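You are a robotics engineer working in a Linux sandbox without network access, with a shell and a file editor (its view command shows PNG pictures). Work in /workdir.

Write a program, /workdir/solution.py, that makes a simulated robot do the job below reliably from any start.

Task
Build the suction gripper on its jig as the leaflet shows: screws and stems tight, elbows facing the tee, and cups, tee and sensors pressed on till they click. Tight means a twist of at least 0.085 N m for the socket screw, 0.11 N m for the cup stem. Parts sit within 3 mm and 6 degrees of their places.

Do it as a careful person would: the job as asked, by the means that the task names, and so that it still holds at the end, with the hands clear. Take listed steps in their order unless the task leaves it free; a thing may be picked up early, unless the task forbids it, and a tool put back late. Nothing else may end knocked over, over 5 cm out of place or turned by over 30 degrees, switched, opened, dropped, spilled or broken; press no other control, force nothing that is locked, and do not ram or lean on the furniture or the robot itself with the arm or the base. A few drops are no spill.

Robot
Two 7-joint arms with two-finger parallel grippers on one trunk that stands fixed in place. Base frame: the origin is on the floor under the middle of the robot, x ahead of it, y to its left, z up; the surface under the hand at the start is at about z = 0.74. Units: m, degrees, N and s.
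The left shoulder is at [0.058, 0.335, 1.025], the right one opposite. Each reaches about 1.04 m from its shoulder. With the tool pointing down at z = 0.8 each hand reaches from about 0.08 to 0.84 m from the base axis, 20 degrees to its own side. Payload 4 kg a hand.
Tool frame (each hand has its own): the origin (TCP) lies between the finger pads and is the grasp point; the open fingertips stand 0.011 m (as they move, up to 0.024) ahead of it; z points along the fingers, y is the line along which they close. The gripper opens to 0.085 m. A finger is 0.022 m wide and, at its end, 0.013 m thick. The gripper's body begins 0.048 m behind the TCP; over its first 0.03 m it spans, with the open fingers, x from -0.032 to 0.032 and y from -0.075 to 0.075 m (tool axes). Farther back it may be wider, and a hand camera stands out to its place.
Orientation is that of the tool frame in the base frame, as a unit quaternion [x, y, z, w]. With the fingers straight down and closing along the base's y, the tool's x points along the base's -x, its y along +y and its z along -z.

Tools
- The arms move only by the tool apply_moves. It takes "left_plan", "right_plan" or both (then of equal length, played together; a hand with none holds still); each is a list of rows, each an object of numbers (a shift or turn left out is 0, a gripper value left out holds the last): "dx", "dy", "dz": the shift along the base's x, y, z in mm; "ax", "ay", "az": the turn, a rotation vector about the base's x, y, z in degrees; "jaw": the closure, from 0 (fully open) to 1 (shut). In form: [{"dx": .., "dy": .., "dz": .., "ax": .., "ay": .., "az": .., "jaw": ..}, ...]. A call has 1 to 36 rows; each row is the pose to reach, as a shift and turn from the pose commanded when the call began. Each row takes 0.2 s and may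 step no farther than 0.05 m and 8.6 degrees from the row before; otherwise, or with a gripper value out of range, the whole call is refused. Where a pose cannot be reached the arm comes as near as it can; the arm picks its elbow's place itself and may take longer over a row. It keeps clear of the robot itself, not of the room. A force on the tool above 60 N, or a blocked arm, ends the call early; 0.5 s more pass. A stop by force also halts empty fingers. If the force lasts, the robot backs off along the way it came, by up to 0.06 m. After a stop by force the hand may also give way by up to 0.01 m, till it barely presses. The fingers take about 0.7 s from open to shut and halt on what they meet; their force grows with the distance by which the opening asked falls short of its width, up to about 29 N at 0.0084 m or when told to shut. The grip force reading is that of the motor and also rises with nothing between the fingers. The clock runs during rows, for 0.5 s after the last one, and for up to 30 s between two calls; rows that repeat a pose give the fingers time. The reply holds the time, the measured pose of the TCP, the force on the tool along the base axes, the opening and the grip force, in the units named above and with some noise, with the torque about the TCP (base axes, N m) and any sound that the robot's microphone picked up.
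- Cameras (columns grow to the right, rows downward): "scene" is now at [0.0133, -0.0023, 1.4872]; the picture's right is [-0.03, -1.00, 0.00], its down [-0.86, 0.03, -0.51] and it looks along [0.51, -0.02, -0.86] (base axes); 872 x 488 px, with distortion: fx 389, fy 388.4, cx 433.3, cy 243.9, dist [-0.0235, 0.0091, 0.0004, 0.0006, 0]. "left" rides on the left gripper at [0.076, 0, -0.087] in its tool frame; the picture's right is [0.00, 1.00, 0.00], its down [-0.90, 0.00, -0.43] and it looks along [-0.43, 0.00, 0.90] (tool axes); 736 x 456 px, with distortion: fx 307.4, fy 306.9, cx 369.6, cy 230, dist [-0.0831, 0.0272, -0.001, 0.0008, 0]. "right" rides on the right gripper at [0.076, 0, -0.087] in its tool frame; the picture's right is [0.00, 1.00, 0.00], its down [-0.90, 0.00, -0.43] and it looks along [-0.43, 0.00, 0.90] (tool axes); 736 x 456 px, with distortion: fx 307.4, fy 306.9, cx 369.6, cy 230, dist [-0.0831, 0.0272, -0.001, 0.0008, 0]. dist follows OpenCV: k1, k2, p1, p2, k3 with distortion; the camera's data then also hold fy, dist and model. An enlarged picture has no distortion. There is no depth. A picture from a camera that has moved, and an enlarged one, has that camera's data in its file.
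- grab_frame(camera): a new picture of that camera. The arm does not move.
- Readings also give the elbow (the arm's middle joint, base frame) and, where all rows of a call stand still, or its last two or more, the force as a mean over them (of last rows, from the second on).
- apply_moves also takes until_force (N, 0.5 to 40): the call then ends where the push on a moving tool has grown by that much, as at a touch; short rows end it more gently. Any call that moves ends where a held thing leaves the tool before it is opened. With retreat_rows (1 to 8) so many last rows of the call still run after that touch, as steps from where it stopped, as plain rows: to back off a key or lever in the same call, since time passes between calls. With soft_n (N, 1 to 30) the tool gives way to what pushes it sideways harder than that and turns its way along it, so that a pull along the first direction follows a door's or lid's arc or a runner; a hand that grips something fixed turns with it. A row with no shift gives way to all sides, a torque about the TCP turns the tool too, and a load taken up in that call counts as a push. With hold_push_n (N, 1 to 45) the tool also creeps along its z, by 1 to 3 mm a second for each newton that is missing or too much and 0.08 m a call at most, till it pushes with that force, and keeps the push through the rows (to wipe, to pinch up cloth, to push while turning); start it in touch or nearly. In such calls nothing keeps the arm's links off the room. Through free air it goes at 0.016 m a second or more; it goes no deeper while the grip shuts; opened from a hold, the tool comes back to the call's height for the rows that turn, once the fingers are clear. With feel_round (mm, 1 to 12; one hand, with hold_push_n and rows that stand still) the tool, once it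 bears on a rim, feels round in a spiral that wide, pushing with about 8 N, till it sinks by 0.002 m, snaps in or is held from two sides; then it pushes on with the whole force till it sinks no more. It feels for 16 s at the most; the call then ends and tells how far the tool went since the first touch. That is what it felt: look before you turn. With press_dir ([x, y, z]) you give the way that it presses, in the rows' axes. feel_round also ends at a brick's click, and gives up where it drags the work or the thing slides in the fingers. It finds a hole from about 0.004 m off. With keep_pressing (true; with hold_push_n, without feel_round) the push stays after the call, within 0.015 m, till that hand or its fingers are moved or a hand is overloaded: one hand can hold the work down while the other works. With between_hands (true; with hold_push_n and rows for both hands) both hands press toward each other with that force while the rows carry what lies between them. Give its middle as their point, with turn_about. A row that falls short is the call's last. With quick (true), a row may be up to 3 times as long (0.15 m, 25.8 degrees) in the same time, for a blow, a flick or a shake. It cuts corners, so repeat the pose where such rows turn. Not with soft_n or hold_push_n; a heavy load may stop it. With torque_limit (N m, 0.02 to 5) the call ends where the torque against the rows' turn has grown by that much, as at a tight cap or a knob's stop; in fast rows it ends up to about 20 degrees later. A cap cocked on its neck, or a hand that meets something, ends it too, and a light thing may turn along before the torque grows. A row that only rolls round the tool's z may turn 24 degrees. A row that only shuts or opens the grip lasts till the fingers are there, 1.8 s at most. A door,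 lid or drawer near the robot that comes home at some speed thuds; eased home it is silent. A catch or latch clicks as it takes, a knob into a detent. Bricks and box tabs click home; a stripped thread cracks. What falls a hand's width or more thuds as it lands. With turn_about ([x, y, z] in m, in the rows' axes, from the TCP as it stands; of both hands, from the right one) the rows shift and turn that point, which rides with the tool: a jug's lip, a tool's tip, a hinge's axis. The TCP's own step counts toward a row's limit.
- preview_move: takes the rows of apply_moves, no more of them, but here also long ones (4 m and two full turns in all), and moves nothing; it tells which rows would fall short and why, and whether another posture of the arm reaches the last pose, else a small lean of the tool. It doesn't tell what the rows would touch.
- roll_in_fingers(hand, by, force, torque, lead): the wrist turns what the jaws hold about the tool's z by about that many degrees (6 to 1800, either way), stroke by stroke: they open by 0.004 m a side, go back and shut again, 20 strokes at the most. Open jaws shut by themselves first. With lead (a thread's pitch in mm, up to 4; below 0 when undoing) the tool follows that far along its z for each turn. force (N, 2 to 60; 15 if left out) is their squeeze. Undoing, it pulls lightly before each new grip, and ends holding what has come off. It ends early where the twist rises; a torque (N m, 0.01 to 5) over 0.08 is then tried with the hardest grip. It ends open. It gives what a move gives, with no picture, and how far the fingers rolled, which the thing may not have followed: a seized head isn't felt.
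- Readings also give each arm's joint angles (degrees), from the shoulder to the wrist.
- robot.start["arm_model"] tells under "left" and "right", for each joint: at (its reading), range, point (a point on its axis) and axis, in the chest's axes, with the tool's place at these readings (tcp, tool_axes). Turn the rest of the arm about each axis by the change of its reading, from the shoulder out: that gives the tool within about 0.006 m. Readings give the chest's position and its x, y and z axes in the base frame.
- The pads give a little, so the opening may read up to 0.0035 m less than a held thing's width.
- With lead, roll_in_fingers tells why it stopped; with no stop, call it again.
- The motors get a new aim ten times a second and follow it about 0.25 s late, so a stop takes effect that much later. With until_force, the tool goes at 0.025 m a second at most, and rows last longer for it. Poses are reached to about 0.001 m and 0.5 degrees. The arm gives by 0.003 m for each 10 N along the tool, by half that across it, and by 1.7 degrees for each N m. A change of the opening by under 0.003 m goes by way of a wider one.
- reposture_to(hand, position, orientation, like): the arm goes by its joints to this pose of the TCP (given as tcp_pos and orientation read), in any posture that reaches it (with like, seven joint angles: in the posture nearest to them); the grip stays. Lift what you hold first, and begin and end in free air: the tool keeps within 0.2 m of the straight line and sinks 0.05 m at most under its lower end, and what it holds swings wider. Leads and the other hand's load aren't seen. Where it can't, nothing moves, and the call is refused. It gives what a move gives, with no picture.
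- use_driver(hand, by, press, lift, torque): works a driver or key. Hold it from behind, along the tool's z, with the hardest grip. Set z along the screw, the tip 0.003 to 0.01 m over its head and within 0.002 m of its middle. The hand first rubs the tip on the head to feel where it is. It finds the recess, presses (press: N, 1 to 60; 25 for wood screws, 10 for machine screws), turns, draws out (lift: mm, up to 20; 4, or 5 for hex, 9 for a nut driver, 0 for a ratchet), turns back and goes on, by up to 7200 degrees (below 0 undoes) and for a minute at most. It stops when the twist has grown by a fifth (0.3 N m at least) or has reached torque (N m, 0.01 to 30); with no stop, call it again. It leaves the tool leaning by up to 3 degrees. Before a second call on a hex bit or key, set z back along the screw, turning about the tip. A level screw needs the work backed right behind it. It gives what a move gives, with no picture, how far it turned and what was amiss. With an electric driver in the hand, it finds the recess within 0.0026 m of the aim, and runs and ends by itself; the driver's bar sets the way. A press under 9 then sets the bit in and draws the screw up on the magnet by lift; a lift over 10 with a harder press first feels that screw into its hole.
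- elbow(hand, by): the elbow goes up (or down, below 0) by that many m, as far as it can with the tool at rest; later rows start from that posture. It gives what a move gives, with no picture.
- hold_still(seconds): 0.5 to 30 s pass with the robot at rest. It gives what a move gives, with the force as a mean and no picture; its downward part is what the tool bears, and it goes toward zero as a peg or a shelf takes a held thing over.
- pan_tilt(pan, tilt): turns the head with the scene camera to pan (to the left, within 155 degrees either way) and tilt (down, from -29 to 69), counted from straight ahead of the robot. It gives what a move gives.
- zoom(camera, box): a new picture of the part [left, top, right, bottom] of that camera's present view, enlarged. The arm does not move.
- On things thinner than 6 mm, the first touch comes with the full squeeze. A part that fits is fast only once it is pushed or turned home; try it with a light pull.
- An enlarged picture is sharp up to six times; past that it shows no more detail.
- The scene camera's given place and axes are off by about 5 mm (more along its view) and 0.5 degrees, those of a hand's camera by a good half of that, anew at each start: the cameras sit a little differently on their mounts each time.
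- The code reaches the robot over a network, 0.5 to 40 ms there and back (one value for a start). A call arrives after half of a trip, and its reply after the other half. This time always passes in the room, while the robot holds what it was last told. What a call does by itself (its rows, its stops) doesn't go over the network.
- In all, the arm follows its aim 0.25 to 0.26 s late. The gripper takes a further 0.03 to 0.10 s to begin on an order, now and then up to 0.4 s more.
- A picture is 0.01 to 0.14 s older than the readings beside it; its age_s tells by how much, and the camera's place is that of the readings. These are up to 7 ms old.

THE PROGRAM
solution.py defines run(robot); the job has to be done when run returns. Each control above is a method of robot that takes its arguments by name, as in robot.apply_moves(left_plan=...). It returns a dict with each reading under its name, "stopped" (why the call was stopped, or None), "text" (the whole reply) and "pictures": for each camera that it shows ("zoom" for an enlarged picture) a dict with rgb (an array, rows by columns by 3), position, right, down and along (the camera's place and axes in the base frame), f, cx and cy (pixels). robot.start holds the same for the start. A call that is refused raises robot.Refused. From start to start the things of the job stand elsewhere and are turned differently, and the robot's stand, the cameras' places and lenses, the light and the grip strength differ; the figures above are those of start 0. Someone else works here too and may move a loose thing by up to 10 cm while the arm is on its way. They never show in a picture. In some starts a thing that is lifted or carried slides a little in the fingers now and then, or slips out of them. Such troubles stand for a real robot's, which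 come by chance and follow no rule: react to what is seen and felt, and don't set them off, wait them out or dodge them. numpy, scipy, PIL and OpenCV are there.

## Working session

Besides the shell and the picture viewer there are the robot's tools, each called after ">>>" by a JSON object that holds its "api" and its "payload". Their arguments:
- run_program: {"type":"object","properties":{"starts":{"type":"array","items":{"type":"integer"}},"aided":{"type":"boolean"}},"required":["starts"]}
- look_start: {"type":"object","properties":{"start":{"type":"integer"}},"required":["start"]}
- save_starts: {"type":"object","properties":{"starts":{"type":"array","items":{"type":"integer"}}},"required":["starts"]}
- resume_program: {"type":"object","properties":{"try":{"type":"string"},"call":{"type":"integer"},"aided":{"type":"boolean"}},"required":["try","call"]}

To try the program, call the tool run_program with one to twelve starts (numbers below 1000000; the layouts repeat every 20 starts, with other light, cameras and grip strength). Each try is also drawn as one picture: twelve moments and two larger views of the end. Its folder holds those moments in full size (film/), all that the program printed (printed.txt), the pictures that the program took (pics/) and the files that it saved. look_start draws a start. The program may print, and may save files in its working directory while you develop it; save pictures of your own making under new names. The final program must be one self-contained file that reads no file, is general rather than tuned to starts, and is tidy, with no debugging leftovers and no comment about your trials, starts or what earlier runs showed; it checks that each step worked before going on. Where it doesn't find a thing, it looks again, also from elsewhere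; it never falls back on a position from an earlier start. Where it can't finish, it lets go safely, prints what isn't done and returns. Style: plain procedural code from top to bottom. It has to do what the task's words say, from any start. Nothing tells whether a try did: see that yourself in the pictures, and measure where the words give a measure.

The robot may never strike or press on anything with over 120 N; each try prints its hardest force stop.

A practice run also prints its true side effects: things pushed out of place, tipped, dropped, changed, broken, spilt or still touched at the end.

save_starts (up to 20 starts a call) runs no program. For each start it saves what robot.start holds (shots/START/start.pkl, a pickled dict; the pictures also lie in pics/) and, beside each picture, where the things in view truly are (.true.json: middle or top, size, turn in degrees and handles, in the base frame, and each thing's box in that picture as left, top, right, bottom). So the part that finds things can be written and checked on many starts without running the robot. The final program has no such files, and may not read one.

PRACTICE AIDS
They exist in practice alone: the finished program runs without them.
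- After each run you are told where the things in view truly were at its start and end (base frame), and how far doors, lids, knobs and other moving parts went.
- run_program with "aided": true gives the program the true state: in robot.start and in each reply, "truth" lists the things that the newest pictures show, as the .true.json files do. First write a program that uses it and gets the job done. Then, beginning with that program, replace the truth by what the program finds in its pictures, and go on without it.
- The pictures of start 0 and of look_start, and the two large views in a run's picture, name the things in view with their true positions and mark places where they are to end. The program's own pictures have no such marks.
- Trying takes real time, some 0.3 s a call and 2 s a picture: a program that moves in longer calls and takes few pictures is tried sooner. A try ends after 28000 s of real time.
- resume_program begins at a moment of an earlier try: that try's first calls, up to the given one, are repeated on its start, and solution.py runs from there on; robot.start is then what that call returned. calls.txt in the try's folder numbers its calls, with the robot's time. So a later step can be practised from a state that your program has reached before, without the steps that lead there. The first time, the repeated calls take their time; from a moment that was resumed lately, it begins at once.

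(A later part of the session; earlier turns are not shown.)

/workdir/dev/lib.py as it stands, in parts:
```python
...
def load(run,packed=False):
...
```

```bash
cd /workdir; cat > dev/t37.py <<'EOF'
import pickle,numpy as np,collections
np.set_printoptions(suppress=True,precision=1,linewidth=200)
R=sum((pickle.load(open('/tmp/cands%d.pkl'%i,'rb')) for i in (0,1)),[])
bad=lambda e: abs(e[0])>2.2 or abs(e[2])>2.6 or abs(e[3])>9
print('old bad',sum(bad(r['old']) for r in R),'of',len(R))
for r in R:
    if bad(r['old']):
        print(r['run'],r['n'],r['kind'],'first' if r['first'] else '','prior',r['e0'],'old',r['old'])
        for c in r['C']: print('     f%d sc %.2f s2 %.2f sh %.2f'%(c['fam'],c['score'],c['s2'],c['share']),c['shift'],'%.0f'%c['swing'],c['err'],'' if bad(c['err']) else 'OK')
D=collections.defaultdict(list)
for r in R:
    if not bad(r['C'][0]['err']): D[r['kind']].append((r['C'][0]['s2'],r['C'][0]['share']))
for k,v in D.items():
    v=np.array(v); print(k,len(v),'s2',np.percentile(v[:,0],[0,3,10,50]).round(2).tolist(),'share',np.percentile(v[:,1],[0,3,10,50]).round(2).tolist())
EOF
python3 dev/t37.py
```

```text
old bad 37 of 855
022_start12 21 dowel  prior [ 2.4 -0.3 -3.2  0.6] old [ 2.1 -0.2 -3.2  0.6]
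     f0 sc 0.62 s2 0.61 sh 0.52 [ 0.4 -0.1  0.1] -0 [ 2.1 -0.2 -3.2  0.6] 
     f1 sc 0.64 s2 0.65 sh 0.71 [-3.1  0.   4.8] -0 [ 5.5 -0.3 -8.   0.6] 
     f1 sc 0.64 s2 0.64 sh 0.61 [-1.3  0.   2.4] 0 [ 3.7 -0.3 -5.6  0.3] 
     f2 sc 0.67 s2 0.66 sh 0.65 [-0.9  0.2  1.6] 21 [  0.1  -0.6  -4.5 -20.3] 
     f2 sc 0.67 s2 0.66 sh 0.61 [-2.2  0.1  4. ] 21 [  1.4  -0.5  -6.9 -20.5] 
022_start6 51 elbow first prior [-1.   0.1  8.1 25.9] old [-3.8  0.2  4.3 -0.9]
     f0 sc 0.12 s2 0.13 sh 0.22 [ 0.9 -0.   0. ] 0 [-1.8  0.1  8.  26. ] 
     f1 sc 0.14 s2 0.13 sh 0.21 [-1.3  0.   4. ] 0 [ 0.3  0.1  4.  25.9] 
     f1 sc 0.13 s2 0.12 sh 0.22 [ 0.  -0.   1.6] 0 [-1.   0.1  6.5 25.9] 
     f2 sc 0.43 s2 0.46 sh 0.51 [-5.6 -0.  12. ] 39 [  2.2   0.2  -7.9 -12.8] 
     f2 sc 0.42 s2 0.46 sh 0.43 [-4.2  0.   9.6] 42 [  0.6   0.1  -5.7 -15.9] 
025_start33 139 sensor  prior [-0.3  0.1  4.9 11.2] old [-0.6  0.1  4.9 11.1]
     f0 sc 0.53 s2 0.51 sh 0.49 [0.3 0.  0. ] 0 [-0.6  0.1  4.9 11.1] 
     f1 sc 0.57 s2 0.56 sh 0.61 [-2.2  0.1  4. ] 0 [ 1.9  0.   0.9 11.1] 
     f1 sc 0.56 s2 0.56 sh 0.51 [-4.3  0.1  6.4] 0 [ 3.9 -0.  -1.5 11. ] 
     f2 sc 0.71 s2 0.71 sh 0.81 [-4.2  0.   7.2] 12 [ 0.3  0.1 -1.9 -0.9] OK
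     f2 sc 0.68 s2 0.66 sh 0.73 [-2.3  0.2  4.9] 12 [-1.5  0.1  0.4 -0.5] OK
025_start33 141 sensor  prior [-3.3 -0.1 -7.7  2.5] old [ 0.5 -0.1 -2.9  2.8]
     f0 sc 0.30 s2 0.52 sh 0.67 [-3.7  0.2 -4.8] -0 [ 0.5 -0.1 -2.9  2.8] 
     f1 sc 0.52 s2 0.52 sh 0.68 [-3.9  0.1 -4.8] 0 [ 0.7 -0.1 -2.9  2.5] 
     f1 sc 0.48 s2 0.50 sh 0.64 [-5.   0.  -2.4] -0 [ 1.8 -0.  -5.3  2.7] 
     f2 sc 0.51 s2 0.72 sh 0.75 [-6.7 -0.1 -4.9] 6 [ 1.6 -0.  -2.6 -3.1] 
     f2 sc 0.40 s2 0.38 sh 0.51 [-0.2 -0.  -3.2] -6 [-1.1 -0.  -4.4  1.6] 
025_start38 23 block first prior [ 0.9  0.6 -3.8  1. ] old [ 0.9  0.5 -3.6  0.6]
     f0 sc 0.66 s2 0.59 sh 0.56 [-0.2  0.  -0.1] 0 [ 0.9  0.5 -3.6  0.6] 
     f1 sc 0.71 s2 0.71 sh 0.77 [ 0.9  0.  -2.5] -0 [-0.   0.5 -1.3  0.7] OK
     f1 sc 0.58 s2 0.59 sh 0.55 [-0.2  0.1 -0.1] 0 [ 1.   0.5 -3.6  0.6] 
     f2 sc 0.44 s2 0.47 sh 0.37 [ 3.4 -0.  -3.2] -6 [-0.8  0.6 -0.5 -4.9] OK
     f2 sc 0.44 s2 0.44 sh 0.58 [-1.6  0.  -2.5] 6 [ 0.8  0.6 -1.2 -4.7] OK
026_start43 126 sensor first prior [ 3.5 -0.2  3.8 19.2] old [ 3.1 -0.1  3.7 19. ]
     f0 sc 0.55 s2 0.56 sh 0.40 [ 0.4  0.  -0. ] 0 [ 3.1 -0.1  3.7 19. ] 
     f1 sc 0.55 s2 0.57 sh 0.59 [-1.9 -0.1  2.4] -0 [ 5.5  0.   1.3 19.3] 
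     f1 sc 0.55 s2 0.56 sh 0.40 [ 0.4  0.  -0. ] 0 [ 3.1 -0.1  3.7 19. ] 
     f2 sc 0.67 s2 0.65 sh 0.51 [-1.2  0.   2.4] 6 [ 2.9 -0.2  1.3 13.1] 
     f2 sc 0.65 s2 0.67 sh 0.62 [-3.4 -0.1  4.8] 6 [ 5.2 -0.  -1.1 13.1] 
026_start49 38 stem first prior [-2.4  0.5  0.1 -0.2] old [-2.4  0.6  0.1 -0.6]
     f0 sc 0.55 s2 0.61 sh 0.63 [ 0. -0.  0.] -0 [-2.4  0.6  0.1 -0.6] 
     f1 sc 0.55 s2 0.61 sh 0.63 [ 0. -0.  0.] -0 [-2.4  0.6  0.1 -0.6] 
     f1 sc 0.52 s2 0.57 sh 0.58 [-1.3  0.   2.4] 0 [-1.1  0.6 -2.3 -0.3] OK
     f2 sc 0.54 s2 0.50 sh 0.47 [ 1.4 -0.   2.4] -6 [-2.4  0.6 -2.3 -6.2] 
     f2 sc 0.52 s2 0.50 sh 0.42 [-1.   0.   4.8] -6 [ 0.   0.5 -4.6 -6.1] 
027_start1 25 bar first prior [ 3.5 -0.2 -5.   0. ] old [ 2.5 -0.2 -0.2 -0. ]
     f0 sc 0.08 s2 0.24 sh 0.40 [ 1.   0.  -4.8] 0 [ 2.5 -0.2 -0.2 -0. ] 
     f1 sc 0.19 s2 0.45 sh 0.85 [ 3.3  0.  -5. ] 3 [ 0.1 -0.2 -0.  -0. ] OK
     f1 sc 0.17 s2 0.23 sh 0.37 [ 0.1  0.  -4.8] 0 [ 3.4 -0.2 -0.2 -0.1] 
     f2 sc 0.36 s2 0.44 sh 0.75 [ 3.5 -0.  -1.7] 6 [-0.3 -0.2 -3.3 -0.1] 
     f2 sc 0.35 s2 0.38 sh 0.57 [-0.1 -0.  -0.9] 6 [ 3.2 -0.2 -4.1  0. ] 
027_start12 31 bar first prior [ 3.6 -0.  -4.1  2.9] old [ 3.5 -0.1 -4.1  2.8]
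     f0 sc 0.49 s2 0.47 sh 0.28 [ 0.1  0.1 -0.1] -0 [ 3.5 -0.1 -4.1  2.8] 
     f1 sc 0.54 s2 0.58 sh 0.51 [ 2.9  0.  -2.4] -0 [ 0.7 -0.1 -1.7  2.7] OK
     f1 sc 0.49 s2 0.48 sh 0.32 [ 0.3 -0.  -0.8] 0 [ 3.3 -0.  -3.3  2.8] 
     f2 sc 0.52 s2 0.55 sh 0.53 [ 3.2  0.  -3.1] -5 [ 0.8 -0.1 -1.  -2.4] OK
     f2 sc 0.50 s2 0.52 sh 0.57 [ 2.4  0.1 -0.9] -6 [ 1.6 -0.1 -3.2 -2.7] 
028_start12 15 block first prior [-19.7  -0.4   5.4  51.8] old [-11.1  -0.4  -2.4  24.7]
     f0 sc 0.15 s2 0.16 sh 0.23 [ 1.  -0.   0.1] 0 [-20.7  -0.3   5.3  51.8] 
     f1 sc 0.23 s2 0.24 sh 0.29 [-2.5 -0.  14.4] -0 [-17.1  -0.4  -9.   51.6] 
     f1 sc 0.22 s2 0.21 sh 0.28 [-0.7 -0.  11.2] 0 [-19.   -0.4  -5.8  51.9] 
     f2 sc 0.56 s2 0.53 sh 0.70 [-4.8  0.  13.7] -45 [-3.2 -0.4 -3.5  6.6] 
     f2 sc 0.49 s2 0.53 sh 0.61 [-5.4 -0.  11.1] -45 [-2.7 -0.3 -0.9  7. ] 
028_start12 17 block  prior [-14.3  -0.5 -15.4  56.5] old [-13.3  -0.4 -15.3  56.5]
     f0 sc 0.15 s2 0.16 sh 0.20 [-1.  -0.  -0.1] -0 [-13.3  -0.4 -15.3  56.5] 
     f1 sc 0.23 s2 0.23 sh 0.29 [ 0.2 -0.   4. ] 0 [-14.6  -0.4 -19.4  56.6] 
     f1 sc 0.22 s2 0.22 sh 0.25 [2.6 0.  1.6] 0 [-17.   -0.5 -17.   56.6] 
     f2 sc 0.47 s2 0.51 sh 0.58 [-2.  -0.  -2.4] -46 [ 1.2 -0.4 -0.2 10.6] 
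     f2 sc 0.41 s2 0.44 sh 0.43 [-0.2  0.  -4. ] -46 [-0.7 -0.6  1.3 11. ] 
030_start58 69 sensor first prior [-4.2 -0.3 11.8  0.6] old [-2.2 -0.1 -0.3  0.8]
     f0 sc 0.28 s2 0.43 sh 0.59 [-1.8 -0.  12.1] -0 [-2.2 -0.1 -0.3  0.8] 
     f1 sc 0.46 s2 0.48 sh 0.72 [-3.8 -0.1 15.2] 0 [-0.3 -0.1 -3.4  0.5] 
     f1 sc 0.43 s2 0.45 sh 0.65 [-2.4 -0.1 12.9] -0 [-1.7 -0.  -1.1  0.9] OK
     f2 sc 0.68 s2 0.75 sh 0.84 [-3.9  0.   8.8] -39 [ 10.6   0.3   6.7 -33.2] 
     f2 sc 0.67 s2 0.72 sh 0.83 [-1.4  0.   5.6] -39 [  8.    0.2   9.9 -33.2] 
030_start59 35 screw  prior [ 2.9  0.8 -1.4 21.7] old [ 3.2  0.8 -1.4 21.8]
     f0 sc 0.54 s2 0.53 sh 0.59 [-0.4 -0.  -0. ] -0 [ 3.2  0.8 -1.4 21.8] 
     f1 sc 0.54 s2 0.52 sh 0.61 [-1.  -0.   0.8] -0 [ 3.9  0.9 -2.2 21.9] 
     f1 sc 0.53 s2 0.53 sh 0.65 [ 1.6  0.  -2.4] 0 [ 1.3  0.8  1.  21.7] 
     f2 sc 0.61 s2 0.60 sh 0.73 [-1.7 -0.   1.6] 18 [ 2.1  0.8 -3.4  3.9] 
     f2 sc 0.60 s2 0.59 sh 0.65 [ 0.1 -0.  -0.7] 18 [ 0.3  0.9 -1.   3.9] OK
030_start59 37 screw  prior [ 8.2  0.4 -4.  69.4] old [ 7.7  0.4 -4.1 69.4]
     f0 sc 0.30 s2 0.29 sh 0.47 [0.5 0.  0. ] -0 [ 7.7  0.4 -4.1 69.4] 
     f1 sc 0.30 s2 0.28 sh 0.53 [ 1.9 -0.  -0.8] 0 [ 6.3  0.4 -3.3 69.4] 
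     f1 sc 0.30 s2 0.28 sh 0.52 [-0.6 -0.   2.4] 0 [ 8.8  0.4 -6.4 69.4] 
     f2 sc 0.46 s2 0.42 sh 0.55 [ 0.2  0.  -0.8] 45 [ 1.9  0.3 -2.6 24.9] 
     f2 sc 0.45 s2 0.44 sh 0.49 [ 2.7  0.1 -3.2] 45 [-0.6  0.2 -0.3 24.8] 
030_start59 39 screw  prior [ 8.   0.2 -5.6 70.8] old [ 7.8  0.2 -5.6 70.8]
     f0 sc 0.29 s2 0.29 sh 0.44 [0.1 0.  0. ] 0 [ 7.8  0.2 -5.6 70.8] 
     f1 sc 0.30 s2 0.27 sh 0.50 [1.3 0.  0. ] -0 [ 6.7  0.2 -5.6 70.8] 
     f1 sc 0.29 s2 0.27 sh 0.44 [-1.2 -0.   3.2] 0 [ 9.1  0.2 -8.8 70.8] 
     f2 sc 0.47 s2 0.43 sh 0.57 [-1.2  0.   0.8] 45 [ 3.1  0.1 -5.8 26. ] 
     f2 sc 0.46 s2 0.44 sh 0.43 [ 1.3  0.1 -2.4] 45 [ 0.7  0.1 -2.6 26.2] 
030_start62 36 stem first prior [10.  -0.5 10.8 24.9] old [10.2 -0.7 10.8 24.8]
     f0 sc 0.23 s2 0.27 sh 0.41 [-0.2  0.2 -0. ] -0 [10.2 -0.7 10.8 24.8] 
     f1 sc 0.29 s2 0.27 sh 0.43 [ 2.4 -0.2 15.2] -0 [ 7.6 -0.2 -4.4 24.4] 
     f1 sc 0.29 s2 0.25 sh 0.34 [-2.8  0.  15.2] -0 [12.8 -0.6 -4.4 24.8] 
     f2 sc 0.44 s2 0.45 sh 0.47 [-3.4 -0.  11.2] -18 [17.6 -0.4  0.3  7.1] 
     f2 sc 0.44 s2 0.43 sh 0.43 [-2.1 -0.   8.8] -18 [16.3 -0.4  2.7  7.1] 
030_start62 70 spacer first prior [-2.4 -0.2  5.9  0.9] old [-4.3 -0.2  5.7  0.8]
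     f0 sc 0.59 s2 0.55 sh 0.54 [1.9 0.  0.2] 0 [-4.3 -0.2  5.7  0.8] 
     f1 sc 0.71 s2 0.70 sh 0.85 [-2.4 -0.   5.7] -0 [-0.  -0.2  0.2  0.9] OK
     f1 sc 0.70 s2 0.71 sh 0.87 [-4.  -0.1  7.9] -0 [ 1.6 -0.2 -2.   0.6] OK
     f2 sc 0.68 s2 0.68 sh 0.65 [-2.4 -0.   5.6] 6 [-0.  -0.2  0.3 -5. ] OK
     f2 sc 0.67 s2 0.68 sh 0.63 [-4.8 -0.   8.8] -9 [ 2.6 -0.2 -3.  -7.6] 
030_start62 72 spacer  prior [-0.8  0.2  3.4 14.8] old [ 0.1  0.2  3.4 14.8]
     f0 sc 0.35 s2 0.34 sh 0.39 [-0.9  0.  -0.1] 0 [ 0.1  0.2  3.4 14.8] 
     f1 sc 0.37 s2 0.37 sh 0.56 [-3.7 -0.   7.2] 0 [ 2.8  0.3 -3.8 14.7] 
     f1 sc 0.37 s2 0.39 sh 0.57 [-1.9 -0.   4.9] -0 [ 1.1  0.3 -1.5 14.7] 
     f2 sc 0.56 s2 0.56 sh 0.86 [-3.2 -0.1  5.5] 15 [ 1.9  0.4 -2.   0.4] OK
     f2 sc 0.55 s2 0.55 sh 0.80 [-1.6 -0.   3.3] 15 [ 0.3  0.3  0.2 -0. ] OK
022_start12 20 dowel  prior [ 2.3  0.3 -3.8  0.6] old [ 2.   0.4 -3.9  0.8]
     f0 sc 0.61 s2 0.62 sh 0.53 [ 0.3 -0.   0.1] -0 [ 2.   0.4 -3.9  0.8] 
     f1 sc 0.64 s2 0.65 sh 0.66 [-2.4  0.1  4. ] 0 [ 4.8  0.3 -7.8  0.5] 
     f1 sc 0.63 s2 0.64 sh 0.56 [-0.8  0.   1.6] 0 [ 3.1  0.3 -5.4  0.5] 
     f2 sc 0.67 s2 0.69 sh 0.63 [-0.8 -0.1  1.6] 18 [  0.4   0.5  -5.3 -17.2] 
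     f2 sc 0.67 s2 0.70 sh 0.73 [-4.1 -0.   6.4] 21 [  3.2   0.4  -9.9 -20.4] 
022_start6 52 elbow  prior [-0.9  0.2  8.2 25.9] old [-3.7  0.3  4.4 -1.1]
     f0 sc 0.12 s2 0.11 sh 0.23 [0.9 0.  0. ] 0 [-1.8  0.2  8.2 25.8] 
     f1 sc 0.14 s2 0.13 sh 0.20 [-1.2  0.   4. ] 0 [ 0.3  0.2  4.1 25.7] 
     f1 sc 0.13 s2 0.12 sh 0.24 [ 0.2 -0.   1.6] 0 [-1.1  0.3  6.6 25.8] 
     f2 sc 0.43 s2 0.43 sh 0.33 [-1.6  0.   5.6] 45 [ -2.3   0.2  -1.8 -19.1] 
     f2 sc 0.43 s2 0.40 sh 0.39 [ 0.2 -0.   3.2] 45 [ -4.2   0.2   0.6 -19. ] 
025_start29 118 sensor  prior [-0.8 -0.8 -3.2 -2. ] old [ 0.6 -0.8 -3.1 -2.3]
     f0 sc 0.60 s2 0.62 sh 0.77 [-1.5  0.  -0.1] 0 [ 0.6 -0.8 -3.1 -2.3] 
     f1 sc 0.64 s2 0.66 sh 0.87 [-3.6 -0.   2.3] 0 [ 2.8 -0.7 -5.5 -2.1] 
     f1 sc 0.63 s2 0.66 sh 0.89 [-1.8 -0.   0.1] -1 [ 1.3 -0.8 -3.3 -1.2] 
     f2 sc 0.57 s2 0.59 sh 0.67 [-2.5 -0.1  1.6] 9 [ -0.9  -0.6  -4.7 -10.7] 
     f2 sc 0.55 s2 0.56 sh 0.55 [ 0.1 -0.  -2.4] -6 [ 0.9 -0.8 -0.7 -3.8] OK
025_start33 138 sensor first prior [ 0.3  0.1  4.7 11.5] old [ 0.   0.   4.7 11.4]
     f0 sc 0.53 s2 0.51 sh 0.50 [0.3 0.1 0. ] 0 [ 0.   0.   4.7 11.4] 
     f1 sc 0.58 s2 0.56 sh 0.66 [-2.2  0.1  4. ] 0 [ 2.5 -0.1  0.7 11.4] 
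     f1 sc 0.56 s2 0.57 sh 0.52 [-4.2  0.   6.4] 0 [ 4.5 -0.1 -1.6 11.3] 
     f2 sc 0.72 s2 0.73 sh 0.80 [-4.1  0.   7.2] 12 [ 0.8  0.  -2.  -0.7] OK
     f2 sc 0.68 s2 0.67 sh 0.79 [-2.2  0.2  4.9] 12 [-0.9  0.   0.3 -0.2] OK
025_start33 140 sensor  prior [-0.4  0.2  0.6 10.6] old [-0.5  0.1  0.6 10.5]
     f0 sc 0.51 s2 0.37 sh 0.54 [0.1 0.1 0. ] 0 [-0.5  0.1  0.6 10.5] 
     f1 sc 0.58 s2 0.56 sh 0.65 [-2.2  0.1 -0.8] 0 [ 1.8  0.   1.4 10.5] 
     f1 sc 0.57 s2 0.57 sh 0.53 [-4.2  0.   1.6] 0 [ 3.8  0.  -1.  10.4] 
     f2 sc 0.72 s2 0.77 sh 0.82 [-5.8 -0.1  3.9] 12 [ 1.4  0.1 -2.8 -1.4] 
     f2 sc 0.71 s2 0.72 sh 0.72 [-2.5  0.   0. ] 9 [-0.9  0.1  0.9  1.3] OK
025_start36 57 dowel first prior [ 0.1 -0.5  2.4 -0.2] old [-2.3 -0.5  2.2 -0.5]
     f0 sc 0.44 s2 0.50 sh 0.64 [ 2.5 -0.   0.2] -1 [-2.3 -0.5  2.2 -0.5] 
     f1 sc 0.53 s2 0.53 sh 0.67 [-0.9 -0.1  4.8] 0 [ 0.9 -0.4 -2.3 -0.4] OK
     f1 sc 0.52 s2 0.51 sh 0.77 [ 0.9 -0.1  2.4] -0 [-0.9 -0.4  0.1 -0.1] OK
     f2 sc 0.55 s2 0.57 sh 0.81 [-2.  -0.1  3.2] -24 [  4.9  -0.3  -0.1 -23.8] 
     f2 sc 0.55 s2 0.60 sh 0.85 [-3.4 -0.1  5.6] -24 [  6.3  -0.3  -2.5 -23.8] 
025_start38 24 block  prior [ 0.1  0.2 -3.6  0.9] old [ 0.2  0.  -3.4  0.5]
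     f0 sc 0.66 s2 0.59 sh 0.55 [-0.2  0.1 -0.1] 0 [ 0.2  0.  -3.4  0.5] 
     f1 sc 0.71 s2 0.71 sh 0.77 [ 0.9  0.  -2.4] -0 [-0.8  0.1 -1.1  0.6] OK
     f1 sc 0.58 s2 0.59 sh 0.55 [-0.2  0.1 -0.1] 0 [ 0.2  0.  -3.5  0.5] 
     f2 sc 0.44 s2 0.45 sh 0.37 [ 2.5 -0.  -2.4] -6 [-0.8  0.2 -1.2 -5. ] OK
     f2 sc 0.43 s2 0.44 sh 0.59 [-1.6  0.  -2.4] 6 [ 0.1  0.1 -1.1 -4.8] OK
026_start43 116 sensor  prior [-0.  -0.3  2.9  0.3] old [-0.9 -0.1  2.7  0.2]
     f0 sc 0.67 s2 0.63 sh 0.62 [ 0.8 -0.1  0.1] 0 [-0.9 -0.1  2.7  0.2] 
     f1 sc 0.74 s2 0.74 sh 0.82 [-0.7  0.   3.3] 0 [ 0.6 -0.3 -0.4  0.1] OK
     f1 sc 0.71 s2 0.74 sh 0.76 [-2.1  0.1  5.6] 1 [ 1.9 -0.3 -2.7 -0.3] 
     f2 sc 0.70 s2 0.70 sh 0.68 [-1.7  0.1  4.9] 6 [-0.1 -0.4 -1.9 -5.5] OK
     f2 sc 0.68 s2 0.69 sh 0.73 [-3.5  0.1  7.1] 6 [ 1.7 -0.3 -4.2 -5.7] 
026_start50 157 stem first prior [-1.3  0.  -3.   0.7] old [ 0.1  0.1 -2.9  0.7]
     f0 sc 0.39 s2 0.38 sh 0.47 [-1.3 -0.1 -0.1] -0 [ 0.1  0.1 -2.9  0.7] 
     f1 sc 0.45 s2 0.49 sh 0.49 [ 0.1 -0.  -4. ] 1 [-1.6  0.1  1.1  0.3] OK
     f1 sc 0.42 s2 0.50 sh 0.49 [-1.3 -0.1 -1.6] 0 [-0.1  0.1 -1.4  0.4] OK
     f2 sc 0.43 s2 0.49 sh 0.63 [-5.9 -0.2  3.2] 6 [ 3.1  0.1 -6.1 -5.1] 
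     f2 sc 0.42 s2 0.42 sh 0.44 [ 0.1 -0.   1.6] -6 [-0.1  0.1 -4.5 -4.4] 
028_start12 16 block  prior [-14.8  -0.1 -13.7  55.5] old [-13.7   0.  -13.7  55.4]
     f0 sc 0.15 s2 0.17 sh 0.20 [-1.  -0.  -0.1] -0 [-13.7   0.  -13.7  55.4] 
     f1 sc 0.23 s2 0.24 sh 0.27 [ 0.2 -0.   4. ] 0 [-15.   -0.  -17.8  55.4] 
     f1 sc 0.23 s2 0.24 sh 0.25 [-2.2  0.   6.4] 0 [-12.6  -0.  -20.1  55.4] 
     f2 sc 0.46 s2 0.50 sh 0.58 [-2.  -0.  -2.4] -46 [ 0.7  0.   1.5 10.3] 
     f2 sc 0.40 s2 0.43 sh 0.44 [-0.2  0.  -4. ] -46 [-1.1 -0.1  2.9 10.6] 
028_start12 18 block  prior [-15.7   0.3 -19.2  69.7] old [ -7.4   0.4 -14.9  49.5]
     f0 sc 0.13 s2 0.13 sh 0.20 [-0.5  0.  -0. ] -0 [-15.2   0.3 -19.2  69.7] 
     f1 sc 0.25 s2 0.28 sh 0.35 [-5. -0. -0.] -0 [-10.6   0.3 -19.2  69.7] 
     f1 sc 0.21 s2 0.22 sh 0.30 [-2.5 -0.  -2.4] 0 [-13.2   0.4 -16.9  69.7] 
     f2 sc 0.36 s2 0.39 sh 0.51 [-1.8  0.   0.8] -21 [ -6.5   0.4 -15.7  49.5] 
     f2 sc 0.34 s2 0.39 sh 0.49 [-4.4 -0.   3.1] -21 [ -3.9   0.5 -18.   49.5] 
030_start56 50 elbow first prior [ 0.   0.7  4.9 -0.1] old [-1.   0.5  4.8 -0.2]
     f0 sc 0.40 s2 0.54 sh 0.43 [1.1 0.  0.1] -0 [-1.   0.5  4.8 -0.2] 
     f1 sc 0.50 s2 0.66 sh 0.72 [-2.3 -0.1  6.4] 0 [ 2.3  0.4 -1.4 -0.1] 
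     f1 sc 0.48 s2 0.65 sh 0.72 [-0.8 -0.1  4.1] 0 [ 0.8  0.4  0.9 -0.2] OK
     f2 sc 0.50 s2 0.54 sh 0.53 [ 0.7 -0.   2.5] 6 [-0.8  0.6  3.2 -6.2] 
     f2 sc 0.49 s2 0.53 sh 0.55 [-1.1 -0.1  4.8] 6 [ 1.   0.7  0.9 -5.7] OK
030_start58 70 sensor  prior [-4.   0.9 -7.3  8.4] old [ 3.4  0.9 -5.5  1.5]
     f0 sc 0.31 s2 0.18 sh 0.42 [-0.3  0.  -0. ] 0 [-3.7  0.8 -7.2  8.3] 
     f1 sc 0.43 s2 0.44 sh 0.55 [-4.  -0.1  0. ] -0 [-0.   1.1 -7.3  8.5] 
     f1 sc 0.41 s2 0.45 sh 0.60 [-5.8 -0.2  2.3] 0 [ 1.7  1.1 -9.6  8.2] 
     f2 sc 0.72 s2 0.72 sh 0.64 [-2.6 -0.1 -0.9] -12 [ 3.4  0.9 -5.5  1.5] 
     f2 sc 0.70 s2 0.71 sh 0.83 [-0.9 -0.  -3.2] -13 [ 1.9  1.  -3.1  1. ] 
030_start59 34 screw first prior [-0.1  1.4 -1.1  8.6] old [  2.9   1.4  -1.5 -12.3]
     f0 sc 0.40 s2 0.38 sh 0.41 [0.3 0.1 0.1] 0 [-0.3  1.3 -1.1  8.7] OK
     f1 sc 0.41 s2 0.40 sh 0.56 [-1.5 -0.   2.4] -0 [ 1.5  1.4 -3.5  8.6] 
     f1 sc 0.41 s2 0.41 sh 0.57 [-3.4 -0.1  4.8] -0 [ 3.4  1.4 -5.9  8.5] 
     f2 sc 0.51 s2 0.50 sh 0.69 [-0.9 -0.   1.6] -21 [  3.6   1.4  -2.3 -12.2] 
     f2 sc 0.50 s2 0.50 sh 0.69 [-2.7 -0.1  4. ] -21 [  5.4   1.5  -4.7 -12. ] 
030_start59 36 screw  prior [ 3.1  1.  -1.4 21.7] old [ 3.5  1.  -1.4 21.7]
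     f0 sc 0.53 s2 0.54 sh 0.60 [-0.4  0.  -0. ] 0 [ 3.5  1.  -1.4 21.7] 
     f1 sc 0.54 s2 0.53 sh 0.60 [-1.  -0.   0.8] -0 [ 4.1  1.  -2.2 21.6] 
     f1 sc 0.53 s2 0.53 sh 0.60 [ 1.6  0.  -2.4] 0 [ 1.5  1.   1.  21.8] 
     f2 sc 0.61 s2 0.58 sh 0.71 [-2.4 -0.   2.4] 21 [ 2.6  1.1 -4.2  1.2] 
     f2 sc 0.60 s2 0.58 sh 0.64 [-4.2 -0.1  4.8] 21 [ 4.5  1.1 -6.5  1.2] 
030_start59 38 screw  prior [ 8.5 -0.2 -4.1 69.6] old [ 8.6 -0.2 -4.1 69.6]
     f0 sc 0.26 s2 0.23 sh 0.32 [-0.1  0.   0. ] -0 [ 8.6 -0.2 -4.1 69.6] 
     f1 sc 0.27 s2 0.27 sh 0.33 [0.1 0.  0.8] 0 [ 8.4 -0.3 -4.9 69.6] 
     f1 sc 0.26 s2 0.24 sh 0.38 [-1.2  0.   3.2] 0 [ 9.7 -0.2 -7.3 69.6] 
     f2 sc 0.45 s2 0.40 sh 0.52 [-0.5  0.1 -0. ] 45 [ 3.  -0.3 -3.5 25.3] 
     f2 sc 0.44 s2 0.43 sh 0.32 [ 1.4  0.  -2.4] 45 [ 1.1 -0.2 -1.1 25.4] 
030_start59 40 screw  prior [ 6.8 -0.7 -5.1 68.9] old [ 7.  -0.7 -5.1 68.9]
     f0 sc 0.26 s2 0.26 sh 0.51 [-0.1  0.   0. ] 0 [ 7.  -0.7 -5.1 68.9] 
     f1 sc 0.27 s2 0.27 sh 0.40 [ 1.  -0.  -1.6] 0 [ 5.9 -0.6 -3.5 68.9] 
     f1 sc 0.27 s2 0.27 sh 0.32 [ 2.5 -0.  -4. ] 0 [ 4.4 -0.6 -1.1 69. ] 
     f2 sc 0.45 s2 0.42 sh 0.51 [-0.6  0.  -1.6] 45 [ 1.4 -0.7 -2.9 24.1] 
     f2 sc 0.44 s2 0.42 sh 0.39 [ 1.3  0.1 -4. ] 45 [-0.6 -0.8 -0.5 23.9] 
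030_start62 37 stem  prior [13.6 -0.8  2.2 38.2] old [19.4 -0.9  3.1 21.2]
     f0 sc 0.19 s2 0.24 sh 0.29 [-0.5  0.1 -0. ] -0 [14.1 -0.9  2.2 38.4] 
     f1 sc 0.27 s2 0.28 sh 0.38 [-3.2 -0.  12.8] -0 [ 16.8  -0.8 -10.7  38.3] 
     f1 sc 0.26 s2 0.30 sh 0.50 [-4.7  0.1 15.2] 0 [ 18.3  -0.9 -13.   38.3] 
     f2 sc 0.49 s2 0.57 sh 0.68 [2.5 0.  7.9] 42 [-0.2 -0.4 -1.5 -3.3] OK
     f2 sc 0.46 s2 0.53 sh 0.49 [ 1.9  0.  10.4] 42 [ 0.4 -0.5 -4.  -3.3] 
030_start62 71 spacer  prior [-0.1  0.1  3.3 15.9] old [-0.5  0.2  3.3 15.9]
     f0 sc 0.35 s2 0.35 sh 0.50 [ 0.4 -0.1  0. ] -0 [-0.5  0.2  3.3 15.9] 
     f1 sc 0.39 s2 0.39 sh 0.50 [-3.  -0.1  5.6] 0 [ 3.   0.2 -2.3 15.8] 
     f1 sc 0.38 s2 0.38 sh 0.51 [-1.6  0.   3.2] -0 [ 1.5  0.1  0.1 15.8] 
     f2 sc 0.56 s2 0.56 sh 0.87 [-3.2 -0.1  5.6] 15 [ 2.6  0.2 -2.2  1. ] 
     f2 sc 0.55 s2 0.57 sh 0.77 [-4.9 -0.   7.9] 15 [ 4.4  0.2 -4.5  1.3] 
block 71 s2 [0.51, 0.61, 0.65, 0.75] share [0.43, 0.61, 0.69, 0.85]
dowel 128 s2 [0.25, 0.39, 0.41, 0.5] share [0.34, 0.43, 0.48, 0.6]
bar 61 s2 [0.43, 0.44, 0.67, 0.76] share [0.48, 0.67, 0.75, 0.89]
screw 101 s2 [0.38, 0.42, 0.49, 0.55] share [0.37, 0.46, 0.54, 0.65]
stem 131 s2 [0.34, 0.44, 0.47, 0.53] share [0.39, 0.45, 0.48, 0.6]
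elbow 77 s2 [0.43, 0.46, 0.49, 0.64] share [0.51, 0.55, 0.65, 0.76]
spacer 75 s2 [0.46, 0.5, 0.52, 0.58] share [0.75, 0.77, 0.8, 0.88]
cup 93 s2 [0.42, 0.44, 0.46, 0.52] share [0.51, 0.57, 0.6, 0.7]
sensor 75 s2 [0.36, 0.49, 0.55, 0.62] share [0.46, 0.51, 0.58, 0.69]
tee 5 s2 [0.54, 0.54, 0.56, 0.6] share [0.63, 0.64, 0.69, 0.78]
```

```bash
cd /workdir; cat > dev/t38.py <<'EOF'
import pickle,numpy as np,collections,itertools
np.set_printoptions(suppress=True,precision=1,linewidth=200)
R=sum((pickle.load(open('/tmp/cands%d.pkl'%i,'rb')) for i in (0,1)),[])
bad=lambda e: abs(e[0])>2.2 or abs(e[3])>9 or abs(e[2])>4
print('old',sum(bad(r['old']) for r in R),'first',sum(bad(r['old']) for r in R if r['first']))
res=[]
for w,p1,p2,px in itertools.product((0.3,0.6,1),(0.1,0.15,0.2,0.25,0.3,0.4),(0.15,0.2,0.25,0.3,0.4,0.5),(0,0.005,0.01,0.02)):
    ch=[max(r['C'],key=lambda c:c['s2']+w*c['share']-(0,p1,p2)[c['fam']]*(1+w)/2-px*c['shift'][0]**2) for r in R]
    res.append((sum(bad(c['err']) for c in ch),sum(bad(c['err']) for c,r in zip(ch,R) if r['first']),sum(bad(c['err']) and not bad(r['old']) for c,r in zip(ch,R)),w,p1,p2,px))
for x in sorted(res)[:25]: print(x)
# margin of the best alternative over nominal, for good nominal
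D=collections.defaultdict(list)
for r in R:
    q=[c['s2']+c['share'] for c in r['C']]
    D[r['kind'],bad(r['C'][0]['err'])].append(max(q[1:])-q[0])
for k in sorted(D): print(k,len(D[k]),np.round(np.percentile(D[k],[10,50,90,97,100]),2).tolist() if not k[1] else np.round(sorted(D[k]),2).tolist())
EOF
python3 dev/t38.py
```

```text
old 29 first 13
(np.int64(21), np.int64(9), np.int64(2), 1, 0.4, 0.4, 0.005)
(np.int64(22), np.int64(9), np.int64(2), 0.3, 0.2, 0.3, 0.02)
(np.int64(22), np.int64(9), np.int64(2), 1, 0.4, 0.4, 0.01)
(np.int64(23), np.int64(10), np.int64(2), 1, 0.4, 0.5, 0.005)
(np.int64(23), np.int64(10), np.int64(3), 0.3, 0.2, 0.4, 0.02)
(np.int64(23), np.int64(10), np.int64(3), 0.6, 0.2, 0.4, 0.02)
(np.int64(23), np.int64(11), np.int64(3), 0.6, 0.3, 0.3, 0.01)
(np.int64(24), np.int64(10), np.int64(2), 1, 0.4, 0.5, 0.01)
(np.int64(24), np.int64(10), np.int64(2), 1, 0.4, 0.5, 0.02)
(np.int64(24), np.int64(10), np.int64(3), 0.6, 0.2, 0.5, 0.02)
(np.int64(24), np.int64(11), np.int64(2), 0.3, 0.25, 0.3, 0.02)
(np.int64(24), np.int64(11), np.int64(2), 0.6, 0.4, 0.5, 0)
(np.int64(24), np.int64(11), np.int64(2), 0.6, 0.4, 0.5, 0.005)
(np.int64(24), np.int64(11), np.int64(3), 0.3, 0.2, 0.4, 0.01)
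(np.int64(24), np.int64(11), np.int64(3), 0.3, 0.25, 0.3, 0.01)
(np.int64(24), np.int64(11), np.int64(3), 0.3, 0.25, 0.4, 0.01)
(np.int64(24), np.int64(11), np.int64(3), 0.3, 0.3, 0.3, 0.01)
(np.int64(24), np.int64(11), np.int64(3), 0.3, 0.3, 0.4, 0.005)
(np.int64(24), np.int64(11), np.int64(3), 0.3, 0.3, 0.4, 0.01)
(np.int64(24), np.int64(11), np.int64(3), 0.6, 0.25, 0.4, 0.02)
(np.int64(24), np.int64(11), np.int64(3), 0.6, 0.3, 0.4, 0.02)
(np.int64(24), np.int64(11), np.int64(3), 0.6, 0.3, 0.5, 0.005)
(np.int64(24), np.int64(11), np.int64(3), 0.6, 0.3, 0.5, 0.01)
(np.int64(24), np.int64(11), np.int64(3), 1, 0.25, 0.3, 0.02)
(np.int64(24), np.int64(11), np.int64(3), 1, 0.25, 0.4, 0.02)
('bar', np.False_) 61 [-0.07, 0.01, 0.23, 0.3, 0.57]
('bar', np.True_) 3 [0.34, 0.56, 0.67]
('block', np.False_) 73 [-0.0, 0.05, 0.31, 0.39, 0.66]
('block', np.True_) 4 [0.57, 0.72, 0.73, 0.84]
('cup', np.False_) 93 [-0.01, 0.1, 0.22, 0.24, 0.29]
('dowel', np.False_) 130 [-0.0, 0.11, 0.3, 0.34, 0.42]
('dowel', np.True_) 1 [0.31]
('elbow', np.False_) 77 [-0.0, 0.06, 0.18, 0.26, 0.37]
('elbow', np.True_) 3 [0.41, 0.46, 0.62]
('screw', np.False_) 101 [0.04, 0.17, 0.35, 0.4, 0.46]
('screw', np.True_) 6 [0.15, 0.16, 0.21, 0.22, 0.27, 0.37]
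('sensor', np.False_) 78 [0.0, 0.1, 0.34, 0.44, 0.49]
('sensor', np.True_) 6 [0.33, 0.51, 0.53, 0.57, 0.68, 0.94]
('spacer', np.False_) 75 [-0.01, 0.02, 0.09, 0.13, 0.18]
('spacer', np.True_) 3 [0.49, 0.58, 0.69]
('stem', np.False_) 132 [-0.01, 0.02, 0.12, 0.19, 0.27]
('stem', np.True_) 4 [-0.0, 0.24, 0.4, 0.72]
('tee', np.False_) 5 [-0.02, 0.0, 0.1, 0.14, 0.15]
```

```bash
cd /workdir; cat dev/ed.py; cat dev/t30.py; cat dev/t25.py; cat src/f_grips.py; grep -n "examine" runs/030_start62/out.txt | sed -n 1,30p | cut -c1-150
```

```text
import os; os.chdir('/workdir')
def _f(f): return [ 'src/'+x for x in os.listdir('src') if x.startswith(f+'_')][0] if len(f)==1 else f
def sub(f,a,b):
    f=_f(f); s=open(f).read(); assert s.count(a)>=1,(f,a); open(f,'w').write(s.replace(a,b))
def between(f,a,b,new):
    f=_f(f); s=open(f).read(); i=s.index(a); j=s.index(b,i) if b else len(s); open(f,'w').write(s[:i]+new+s[j:])
# replay one examine: t30.py RUN kind x,y,z pic1 pic2 [v]
import sys; sys.path.insert(0,'/workdir/dev')
from lib import *
import lib
P=load(sys.argv[1],True); kind=sys.argv[2]; pt=np.array(sys.argv[3].split(','),float); ps=[opened(P[int(i)]) for i in sys.argv[4:6]]; restore(ps[0]); del P
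mv=[o for o in LOOSE if o not in BUILT and size_of(kind)>75]
_fp=lib.fitted_part
def fp(ps,kind,g,slack,screen,reach):
    f,s=_fp(ps,kind,g,slack,screen,reach); m=lambda T:carried(T,middle(SHAPES[kind])).round()
    print('  ',m(g),'y%.0f l%.0f'%(heading(g[:3,2]),lean(g)),'->',m(f),'y%.0f l%.0f'%(heading(f[:3,2]),lean(f)),'share %.2f'%s,'clr %.1f'%clearance(SHAPES[kind],f,['tray',*mv]),'agr %.2f'%agreement(ps,kind,f,s,screen)) if slack[2] else 0
    return f,s
lib.fitted_part=fp
t=time.time(); fit,fr=recognised(kind,ps,pt,18+size_of(kind)/5,mv); print(fit,desc(fr),time.time()-t)
cv2.imwrite('/workdir/v.png',np.hstack([overlay(p,SHAPES[kind],fr,others(pt,150,mv),crop=1.8,size=400) for p in ps])[...,::-1])
# replay no-grip moments: t25.py run:time:name
import sys; sys.path.insert(0,'/workdir/dev')
from lib import *
import re
ims=[]
for a in sys.argv[1:]:
    run,t,name=a.split(':'); name=name.replace('_',' '); P=load(run,True); p=[p for p in P if p['reading']['clock']<=float(t)+.1][-1]; restore(p)
    l=[l for l in open('/workdir/runs/'+run+'/out.txt') if 'nogrip' in l and abs(float(l[:6])-float(t))<.2][0]
    x,y,z,yaw,ln=map(float,re.search(r'\((\S+) (\S+) (\S+) y(\S+) l(\S+)\)',l).groups())
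    put(name,THINGS['jig']@pose(x,y,z,yaw,ln)); t0=time.time(); g=choose_grip(name,[])
    print(a,g and (g.use,g.hand,desc(g.pose),g.width,g.spare),'%.0fs'%(time.time()-t0),[(o,round(float(distance(SHAPES[kind_of(name)],THINGS[name],BODIES[o])),1)) for o in BODIES if o!=name and distance(SHAPES[kind_of(name)],THINGS[name],BODIES[o])<25])
    if not g:
        t0=time.time(); options = [(cost - 0.1 * SIDE[hand] * stroke[0][1, 3], (hand, *stroke)) for cost, stroke in pushes(name) for hand in HANDS]
        b=roomiest(options, lambda option: room_to_push(name, *option)); print('  push',b and (b[0],desc(b[1]),desc(b[2])),'%.0fs'%(time.time()-t0))
    ims.append(overlay(opened(p),SHAPES[kind_of(name)],THINGS[name],crop=1.5 if name=='bar' else 2.5,size=500))
cv2.imwrite('/workdir/v.png',np.hstack(ims)[...,::-1])


# ---------------------------------------------------------------- choosing a grip

# use: what is to be done with the part once it is lifted; spare: how much wider the fingers are on their way to it.
Grip = collections.namedtuple("Grip", "use hand pose width spare")
AMPLE = 4.5
TILTS = range(-60, 61, 15)
BETWEEN_TIPS = np.array(list(itertools.product((-9, 9), np.arange(-45, 45, 0.2), (-1.3, -0.1))))


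def room(shape, frame, without=()):
    """How much room the shape has at this pose, leaving aside a surface just under it."""
    if clearance(shape, frame, without, 1.0) < 0.3:
        return 0.0
    return clearance(shape, nudged(frame, (0, 0, 4)), without, AMPLE)


def roomiest(options, measure):
    """From pairs of a cost and an option: the cheapest option with ample room, or else the roomiest, or None."""
    best, most = None, 0.5
    for _, option in sorted(options, key=lambda pair: pair[0]):
        space = measure(option)
        if space > most + 0.3:
            best, most = option, space
        if most > AMPLE - 0.4:
            break
    return best


def wrist_cost(hand, angles, threading):
    """Favours the middle of the wrist's range, or for starting a thread the end from which it has a long turn."""
    return 0.3 * abs(SIDE[hand] * angles[6] - (-120 if threading else 20))


def placing(hand, name, held, width):
    """The best way for the part to sit in this hand at its seat, as its turn about its own axis; None without one."""
    kind, options = kind_of(name), []
    seat = seat_of(name, THREADS[kind].length if kind in THREADS else 0)
    for turn in range(0, 360, PARTS[kind].period):
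        goal = seat @ pose(yaw=turn) @ inv(held)
        angles = posture(hand, goal, 20)
        if angles is not None:
            crosswise = 0 if kind in THREADS else 40 * abs(goal[:3, 1] @ seat[:3, 0])
            options.append((wrist_cost(hand, angles, kind in THREADS) + crosswise, turn))
    return roomiest(options, lambda turn: room(gripper(round(width) + 8), seat @ pose(yaw=turn) @ inv(held), [name]))


def hold_at(name, ends, slant=0.25):
    """For fingertips at this pose: the tool's pose and the part's width between the pads; None if they get no hold.

    The part may be wider at the rims of the pads than within them by slant at the most.
    """
    section = BETWEEN_TIPS[gaps(carried(ends, BETWEEN_TIPS), BODIES[name]["planes"]) < 0]
    x, y, z = np.vstack([carried(inv(ends), BODIES[name]["edges"][:, :3]), section]).T
    touched, firm = y[(abs(x) < 11) & (z < 0)], y[(abs(x) < 9.5) & (z < -1.2)]
    if len(firm) and np.ptp(touched) - np.ptp(firm) < slant and 5 < np.ptp(touched) < 68:
        return ends @ pose(0, (touched.max() + touched.min()) / 2, -tip(np.ptp(touched))), np.ptp(touched)
    return None


def holds_from_top(name):
    """The holds with which the part can be built in, each with its cost. A lean of the tool extends the arm's reach."""
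    part = PARTS[kind_of(name)]
    for closing in range(0, 360, part.closings):
        for aside, tilt in ((0, 0), (0, -6), (0, 6)) + ((-5, 0), (5, 0)) * (kind_of(name) not in THREADS):
            ends = THINGS[name] @ pose(z=part.grip, yaw=closing, pitch=180 + tilt) @ pose(x=aside)
            yield 15 * abs(aside) + 40 * abs(tilt), hold_at(name, ends)


def reaches(name, point, directions, leans=(0,), asides=(0,), shortfalls=(0,)):
    """Poses of the fingertips round a point of the part, as deep as its support allows or less, each with its cost."""
    floor = BODIES[name]["corners"][:, 2].min() + 0.5
    for across in directions:
        ahead = unit(across * across[2] - (0, 0, 1))
        level = np.vstack([np.c_[np.cross(across, ahead), across, ahead, point], (0, 0, 0, 1)])
        for tilt, aside, short in itertools.product(leans, asides, shortfalls):
            ends = level @ pose(pitch=tilt) @ pose(x=aside)
            bite = min((ends[2, 3] - 11 * abs(ends[2, 0]) - 18 * abs(ends[2, 1]) - floor) / -ends[2, 2], 7.0) - short
            if bite > -1:
                yield 0.4 * abs(tilt) + 3 * min(abs(aside), 12) + 100 * abs(across[2]) - 4 * bite, ends @ pose(z=bite)


def closing_directions(name):
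    """The directions across or along the part that are nearly level, each also made quite level."""
    own = [*around(12 if kind_of(name) in ROUND else 4, 1, 0), (0, 0, 1), (0, 0, -1)] @ THINGS[name][:3, :3].T
    found = []
    for direction in (*unit(own[abs(own[:, 2]) < 0.8] * (1, 1, 0)), *own[abs(own[:, 2]) < 0.45]):
        if all(angle_between(direction, other) > 9 for other in found):
            found.append(direction)
    return found


def holds_for_hand_over(name):
    """Holds across the foot of a lying pin, or across an end of the bar, which leave room for the other hand."""
    frame = THINGS[name]
    points = [(-50, 0, 4), (50, 0, 4)] if name == "bar" else [(0, 0, PARTS[kind_of(name)].grip - 15)]
    across = frame[:3, 1] if name == "bar" else unit(np.cross(frame[:3, 2], (0, 0, 1)))
    return [(cost, hold_at(name, ends)) for point in carried(frame, points)
            for cost, ends in reaches(name, point, (across, -across), shortfalls=(0, 1.5))]


LAYING = np.array([pose(pitch=180 + pitch) @ pose(roll=roll) for pitch in range(-50, 51, 5) for roll in (0, -25, 25)])


def laying(kind, held, width):
    """How to lean the tool to put a pin or the bar down flat, or another part upright; and a cost for what is amiss."""
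    ups = LAYING[:, 2, :3].T
    leans = np.degrees(np.arccos(np.clip(held[:3, 2] @ ups, -1, 1)))
    wanting = abs(leans - 90) if kind in PINS else np.minimum(leans, 180 - leans) if kind == "bar" else leans
    fall = (carried(held, SHAPES[kind]["corners"]) @ ups).min(0) - (gripper(round(width))["corners"] @ ups).min(0)
    costs = 2 * np.maximum(wanting, 15) + 0.1 * wanting + 5 * np.maximum(fall, 0) + 10 * (1 + ups[2]) + 30 * abs(ups[1])
    return LAYING[costs.argmin()], costs.min()


def holds_to_set_down(name):
    """Square holds on the part however it lies, the cheaper the better it can be put down with them."""
    kind = kind_of(name)
    asides = (0, -45, 45, -85, 85) if kind == "bar" else (0, -4, 4, -8, 8)
    for cost, ends in reaches(name, BODIES[name]["centre"], closing_directions(name), TILTS, asides, (0, 2, 4)):
        hold = hold_at(name, ends)
        if hold:
            endwise = 50 * abs(ends[:3, 1] @ THINGS[name][:3, 2])
            yield cost + endwise + laying(kind, inv(hold[0]) @ THINGS[name], hold[1])[1], hold


def rough_holds(name):
    """Holds from any side for a part in a corner, which will turn between the pads as they shut."""
    centre, axis = BODIES[name]["centre"], THINGS[name][:3, 2]
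    for along in (0, -0.22, 0.22):
        point = centre + along * size_of(kind_of(name)) * axis
        for cost, ends in reaches(name, point, around(24, 1, 0), TILTS, (0, -8, 8)):
            if carried(inv(ends), point)[2] < -1.2:
                yield cost + 80 * abs(along) + 80 * abs(ends[:3, 1] @ axis), hold_at(name, ends, 4)


def room_for(name, grip):
    """How much room the hand has for this grip, on its way there and, if it builds the part in, at the seat."""
    hand_open, space = gripper(round(grip.width + grip.spare)), AMPLE
    way = [grip.pose @ pose(z=-back) for back in (0, 35, 70)]
    for frame in (*way, nudged(way[-1], (0, 0, 50))):
        space = min(space, room(hand_open, frame, [name]))
        if not space:
            return 0.0
    if grip.use == "build in" and placing(grip.hand, name, inv(grip.pose) @ THINGS[name], grip.width) is None:
        return 0.0
    if posture(grip.hand, way[-1]) is None or posture(grip.hand, aloft(grip.hand, way[-1])) is None:
        return 0.0
    return min(space, room(gripper(round(grip.width)), grip.pose, [name]))


def failed_twice(frame, tried):
    alike = [norm((grip.pose - frame)[:3, 3]) < 25 and norm(turn_between(grip.pose, frame)) < 20 for grip in tried]
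    return sum(alike) > 1


def choose_grip(name, tried):
    """The best grip on the part as it lies, or None. Grips like two of those tried before are left out."""
    kind, tilt = kind_of(name), lean(THINGS[name])
    uses = [("build in", holds_from_top)] if tilt < 40 else []
    if (kind in PINS and abs(tilt - 90) < 13) or (kind == "bar" and tilt > 155):
        uses.append(("hand over", holds_for_hand_over))
    for use, holds in (*uses, ("set down", holds_to_set_down), ("set down", rough_holds)):
        options = []
        for (cost, hold), hand in itertools.product(holds(name), HANDS):
            angles = posture(hand, hold[0], 15) if hold and not failed_twice(hold[0], tried) else None
            if angles is not None:
                cost += wrist_cost(hand, angles, use == "build in" and kind in THREADS)
                cost += 0.5 * max(SIDE[hand] * (THINGS["jig"][1, 3] - 40 - hold[0][1, 3]), 0)
                options += [(cost + extra, Grip(use, hand, *hold, spare)) for spare, extra in ((14, 0), (7, 60))]
        grip = roomiest(options, lambda grip: room_for(name, grip))
        if grip:
            return grip
    return None
286: 647.2   > examine #339 stem 2 [543.5, -71.0, 746.0]
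287: 666.0   < examine = [0.60 (507.0 -62.1 749.0 y60.2 l77.4)] TRUE [-21.7, 4.8, -5.5] y72.0 t103 31s
288: 666.0   > examine #346 stem 2 [507.5, -47.0, 746.0]
289: 716.1    > examine #355 stem 2 [510.6, -62.3, 749.8] False
290: 755.4    < examine = [1.07 (532.7 -68.2 755.6 y-79.5 l102.4)] TRUE [0.1, -0.0, -1.2] y72.0 t103 19s
291: 755.4   < examine = [1.07 (532.7 -68.2 755.6 y-79.5 l102.4)] TRUE [0.1, -0.0, -1.2] y72.0 t103 38s
336: 942.5   > examine #433 elbow 1 [359.2, -211.3, 746.0]
337: 953.1   < examine = [0.99 (368.3 -194.6 740.2 y-120.7 l3.1)] TRUE [-0.1, -0.3, -0.6] y-122.0 t0 12s
459:1150.5   > examine #534 spacer 2 [514.9, 39.2, 746.0]
460:1161.7   < examine = [0.16 (518.0 20.5 747.9 y-75.1 l90.0)] TRUE [-111.2, 16.6, 112.1] y-125.0 t8 4s
461:1161.7   > examine #542 spacer 2 [430.9, 39.2, 836.0]
462:1178.9   < examine = [0.44 (423.0 42.7 830.0 y0.0 l0.0)] TRUE [-17.0, -0.7, 25.0] y-125.0 t8 7s
464:1193.0   > examine #558 spacer 2 [402.7, -38.7, 836.0]
465:1212.1   < examine = [0.28 (414.9 -37.0 830.0 y0.0 l0.0)] TRUE [-3.9, -18.0, 25.0] y13.0 t0 6s
466:1212.1   > examine #565 spacer 2 [408.7, 93.3, 836.0]
467:1232.7   < examine = [0.11 (402.4 87.5 763.7 y92.7 l89.1)] TRUE [3.7, -50.5, 96.2] y-125.0 t8 6s
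469:1245.7   > examine #577 spacer 2 [508.7, 71.3, 746.0]
470:1256.8   < examine = [0.01 (481.5 64.1 747.9 y12.1 l90.0)] TRUE [-80.4, -23.2, 112.1] y-125.0 t8 4s
473:1271.2   > examine #593 spacer 2 [304.7, 68.3, 746.0]
474:1289.2   < examine = [0.05 (280.8 72.0 740.0 y-0.0 l0.0)] TRUE [125.2, -30.0, 115.0] y-125.0 t8 4s
475:1289.2   > examine #601 spacer 2 [388.7, 44.3, 836.0]
476:1307.4   < examine = [0.18 (388.4 44.4 837.9 y1.9 l90.0)] TRUE [12.6, -2.5, 22.1] y-125.0 t8 6s
477:1307.4   > examine #609 spacer 2 [418.7, -39.7, 836.0]
478:1323.6   < examine = [0.13 (411.4 -36.1 837.9 y-90.8 l90.0)] TRUE [-0.5, -23.9, 22.1] y13.0 t0 6s
479:1323.6   > examine #617 spacer 2 [418.7, 38.3, 836.0]
480:1348.1   < examine = [0.56 (429.3 42.3 837.9 y177.0 l90.0)] TRUE [-18.3, -0.4, 22.1] y-125.0 t8 8s
481:1348.1   > examine #625 spacer 2 [265.7, -42.7, 746.0]
482:1369.1   < examine = [0.35 (250.0 -24.2 747.9 y-176.5 l90.0)] TRUE [156.0, -30.8, 112.1] y13.0 t0 5s
483:1369.1   > examine #633 spacer 2 [265.7, 41.3, 746.0]
484:1387.6   < examine = [0.34 (250.0 51.6 747.9 y-177.6 l90.0)] TRUE [151.0, -9.5, 112.1] y-125.0 t8 3s
```

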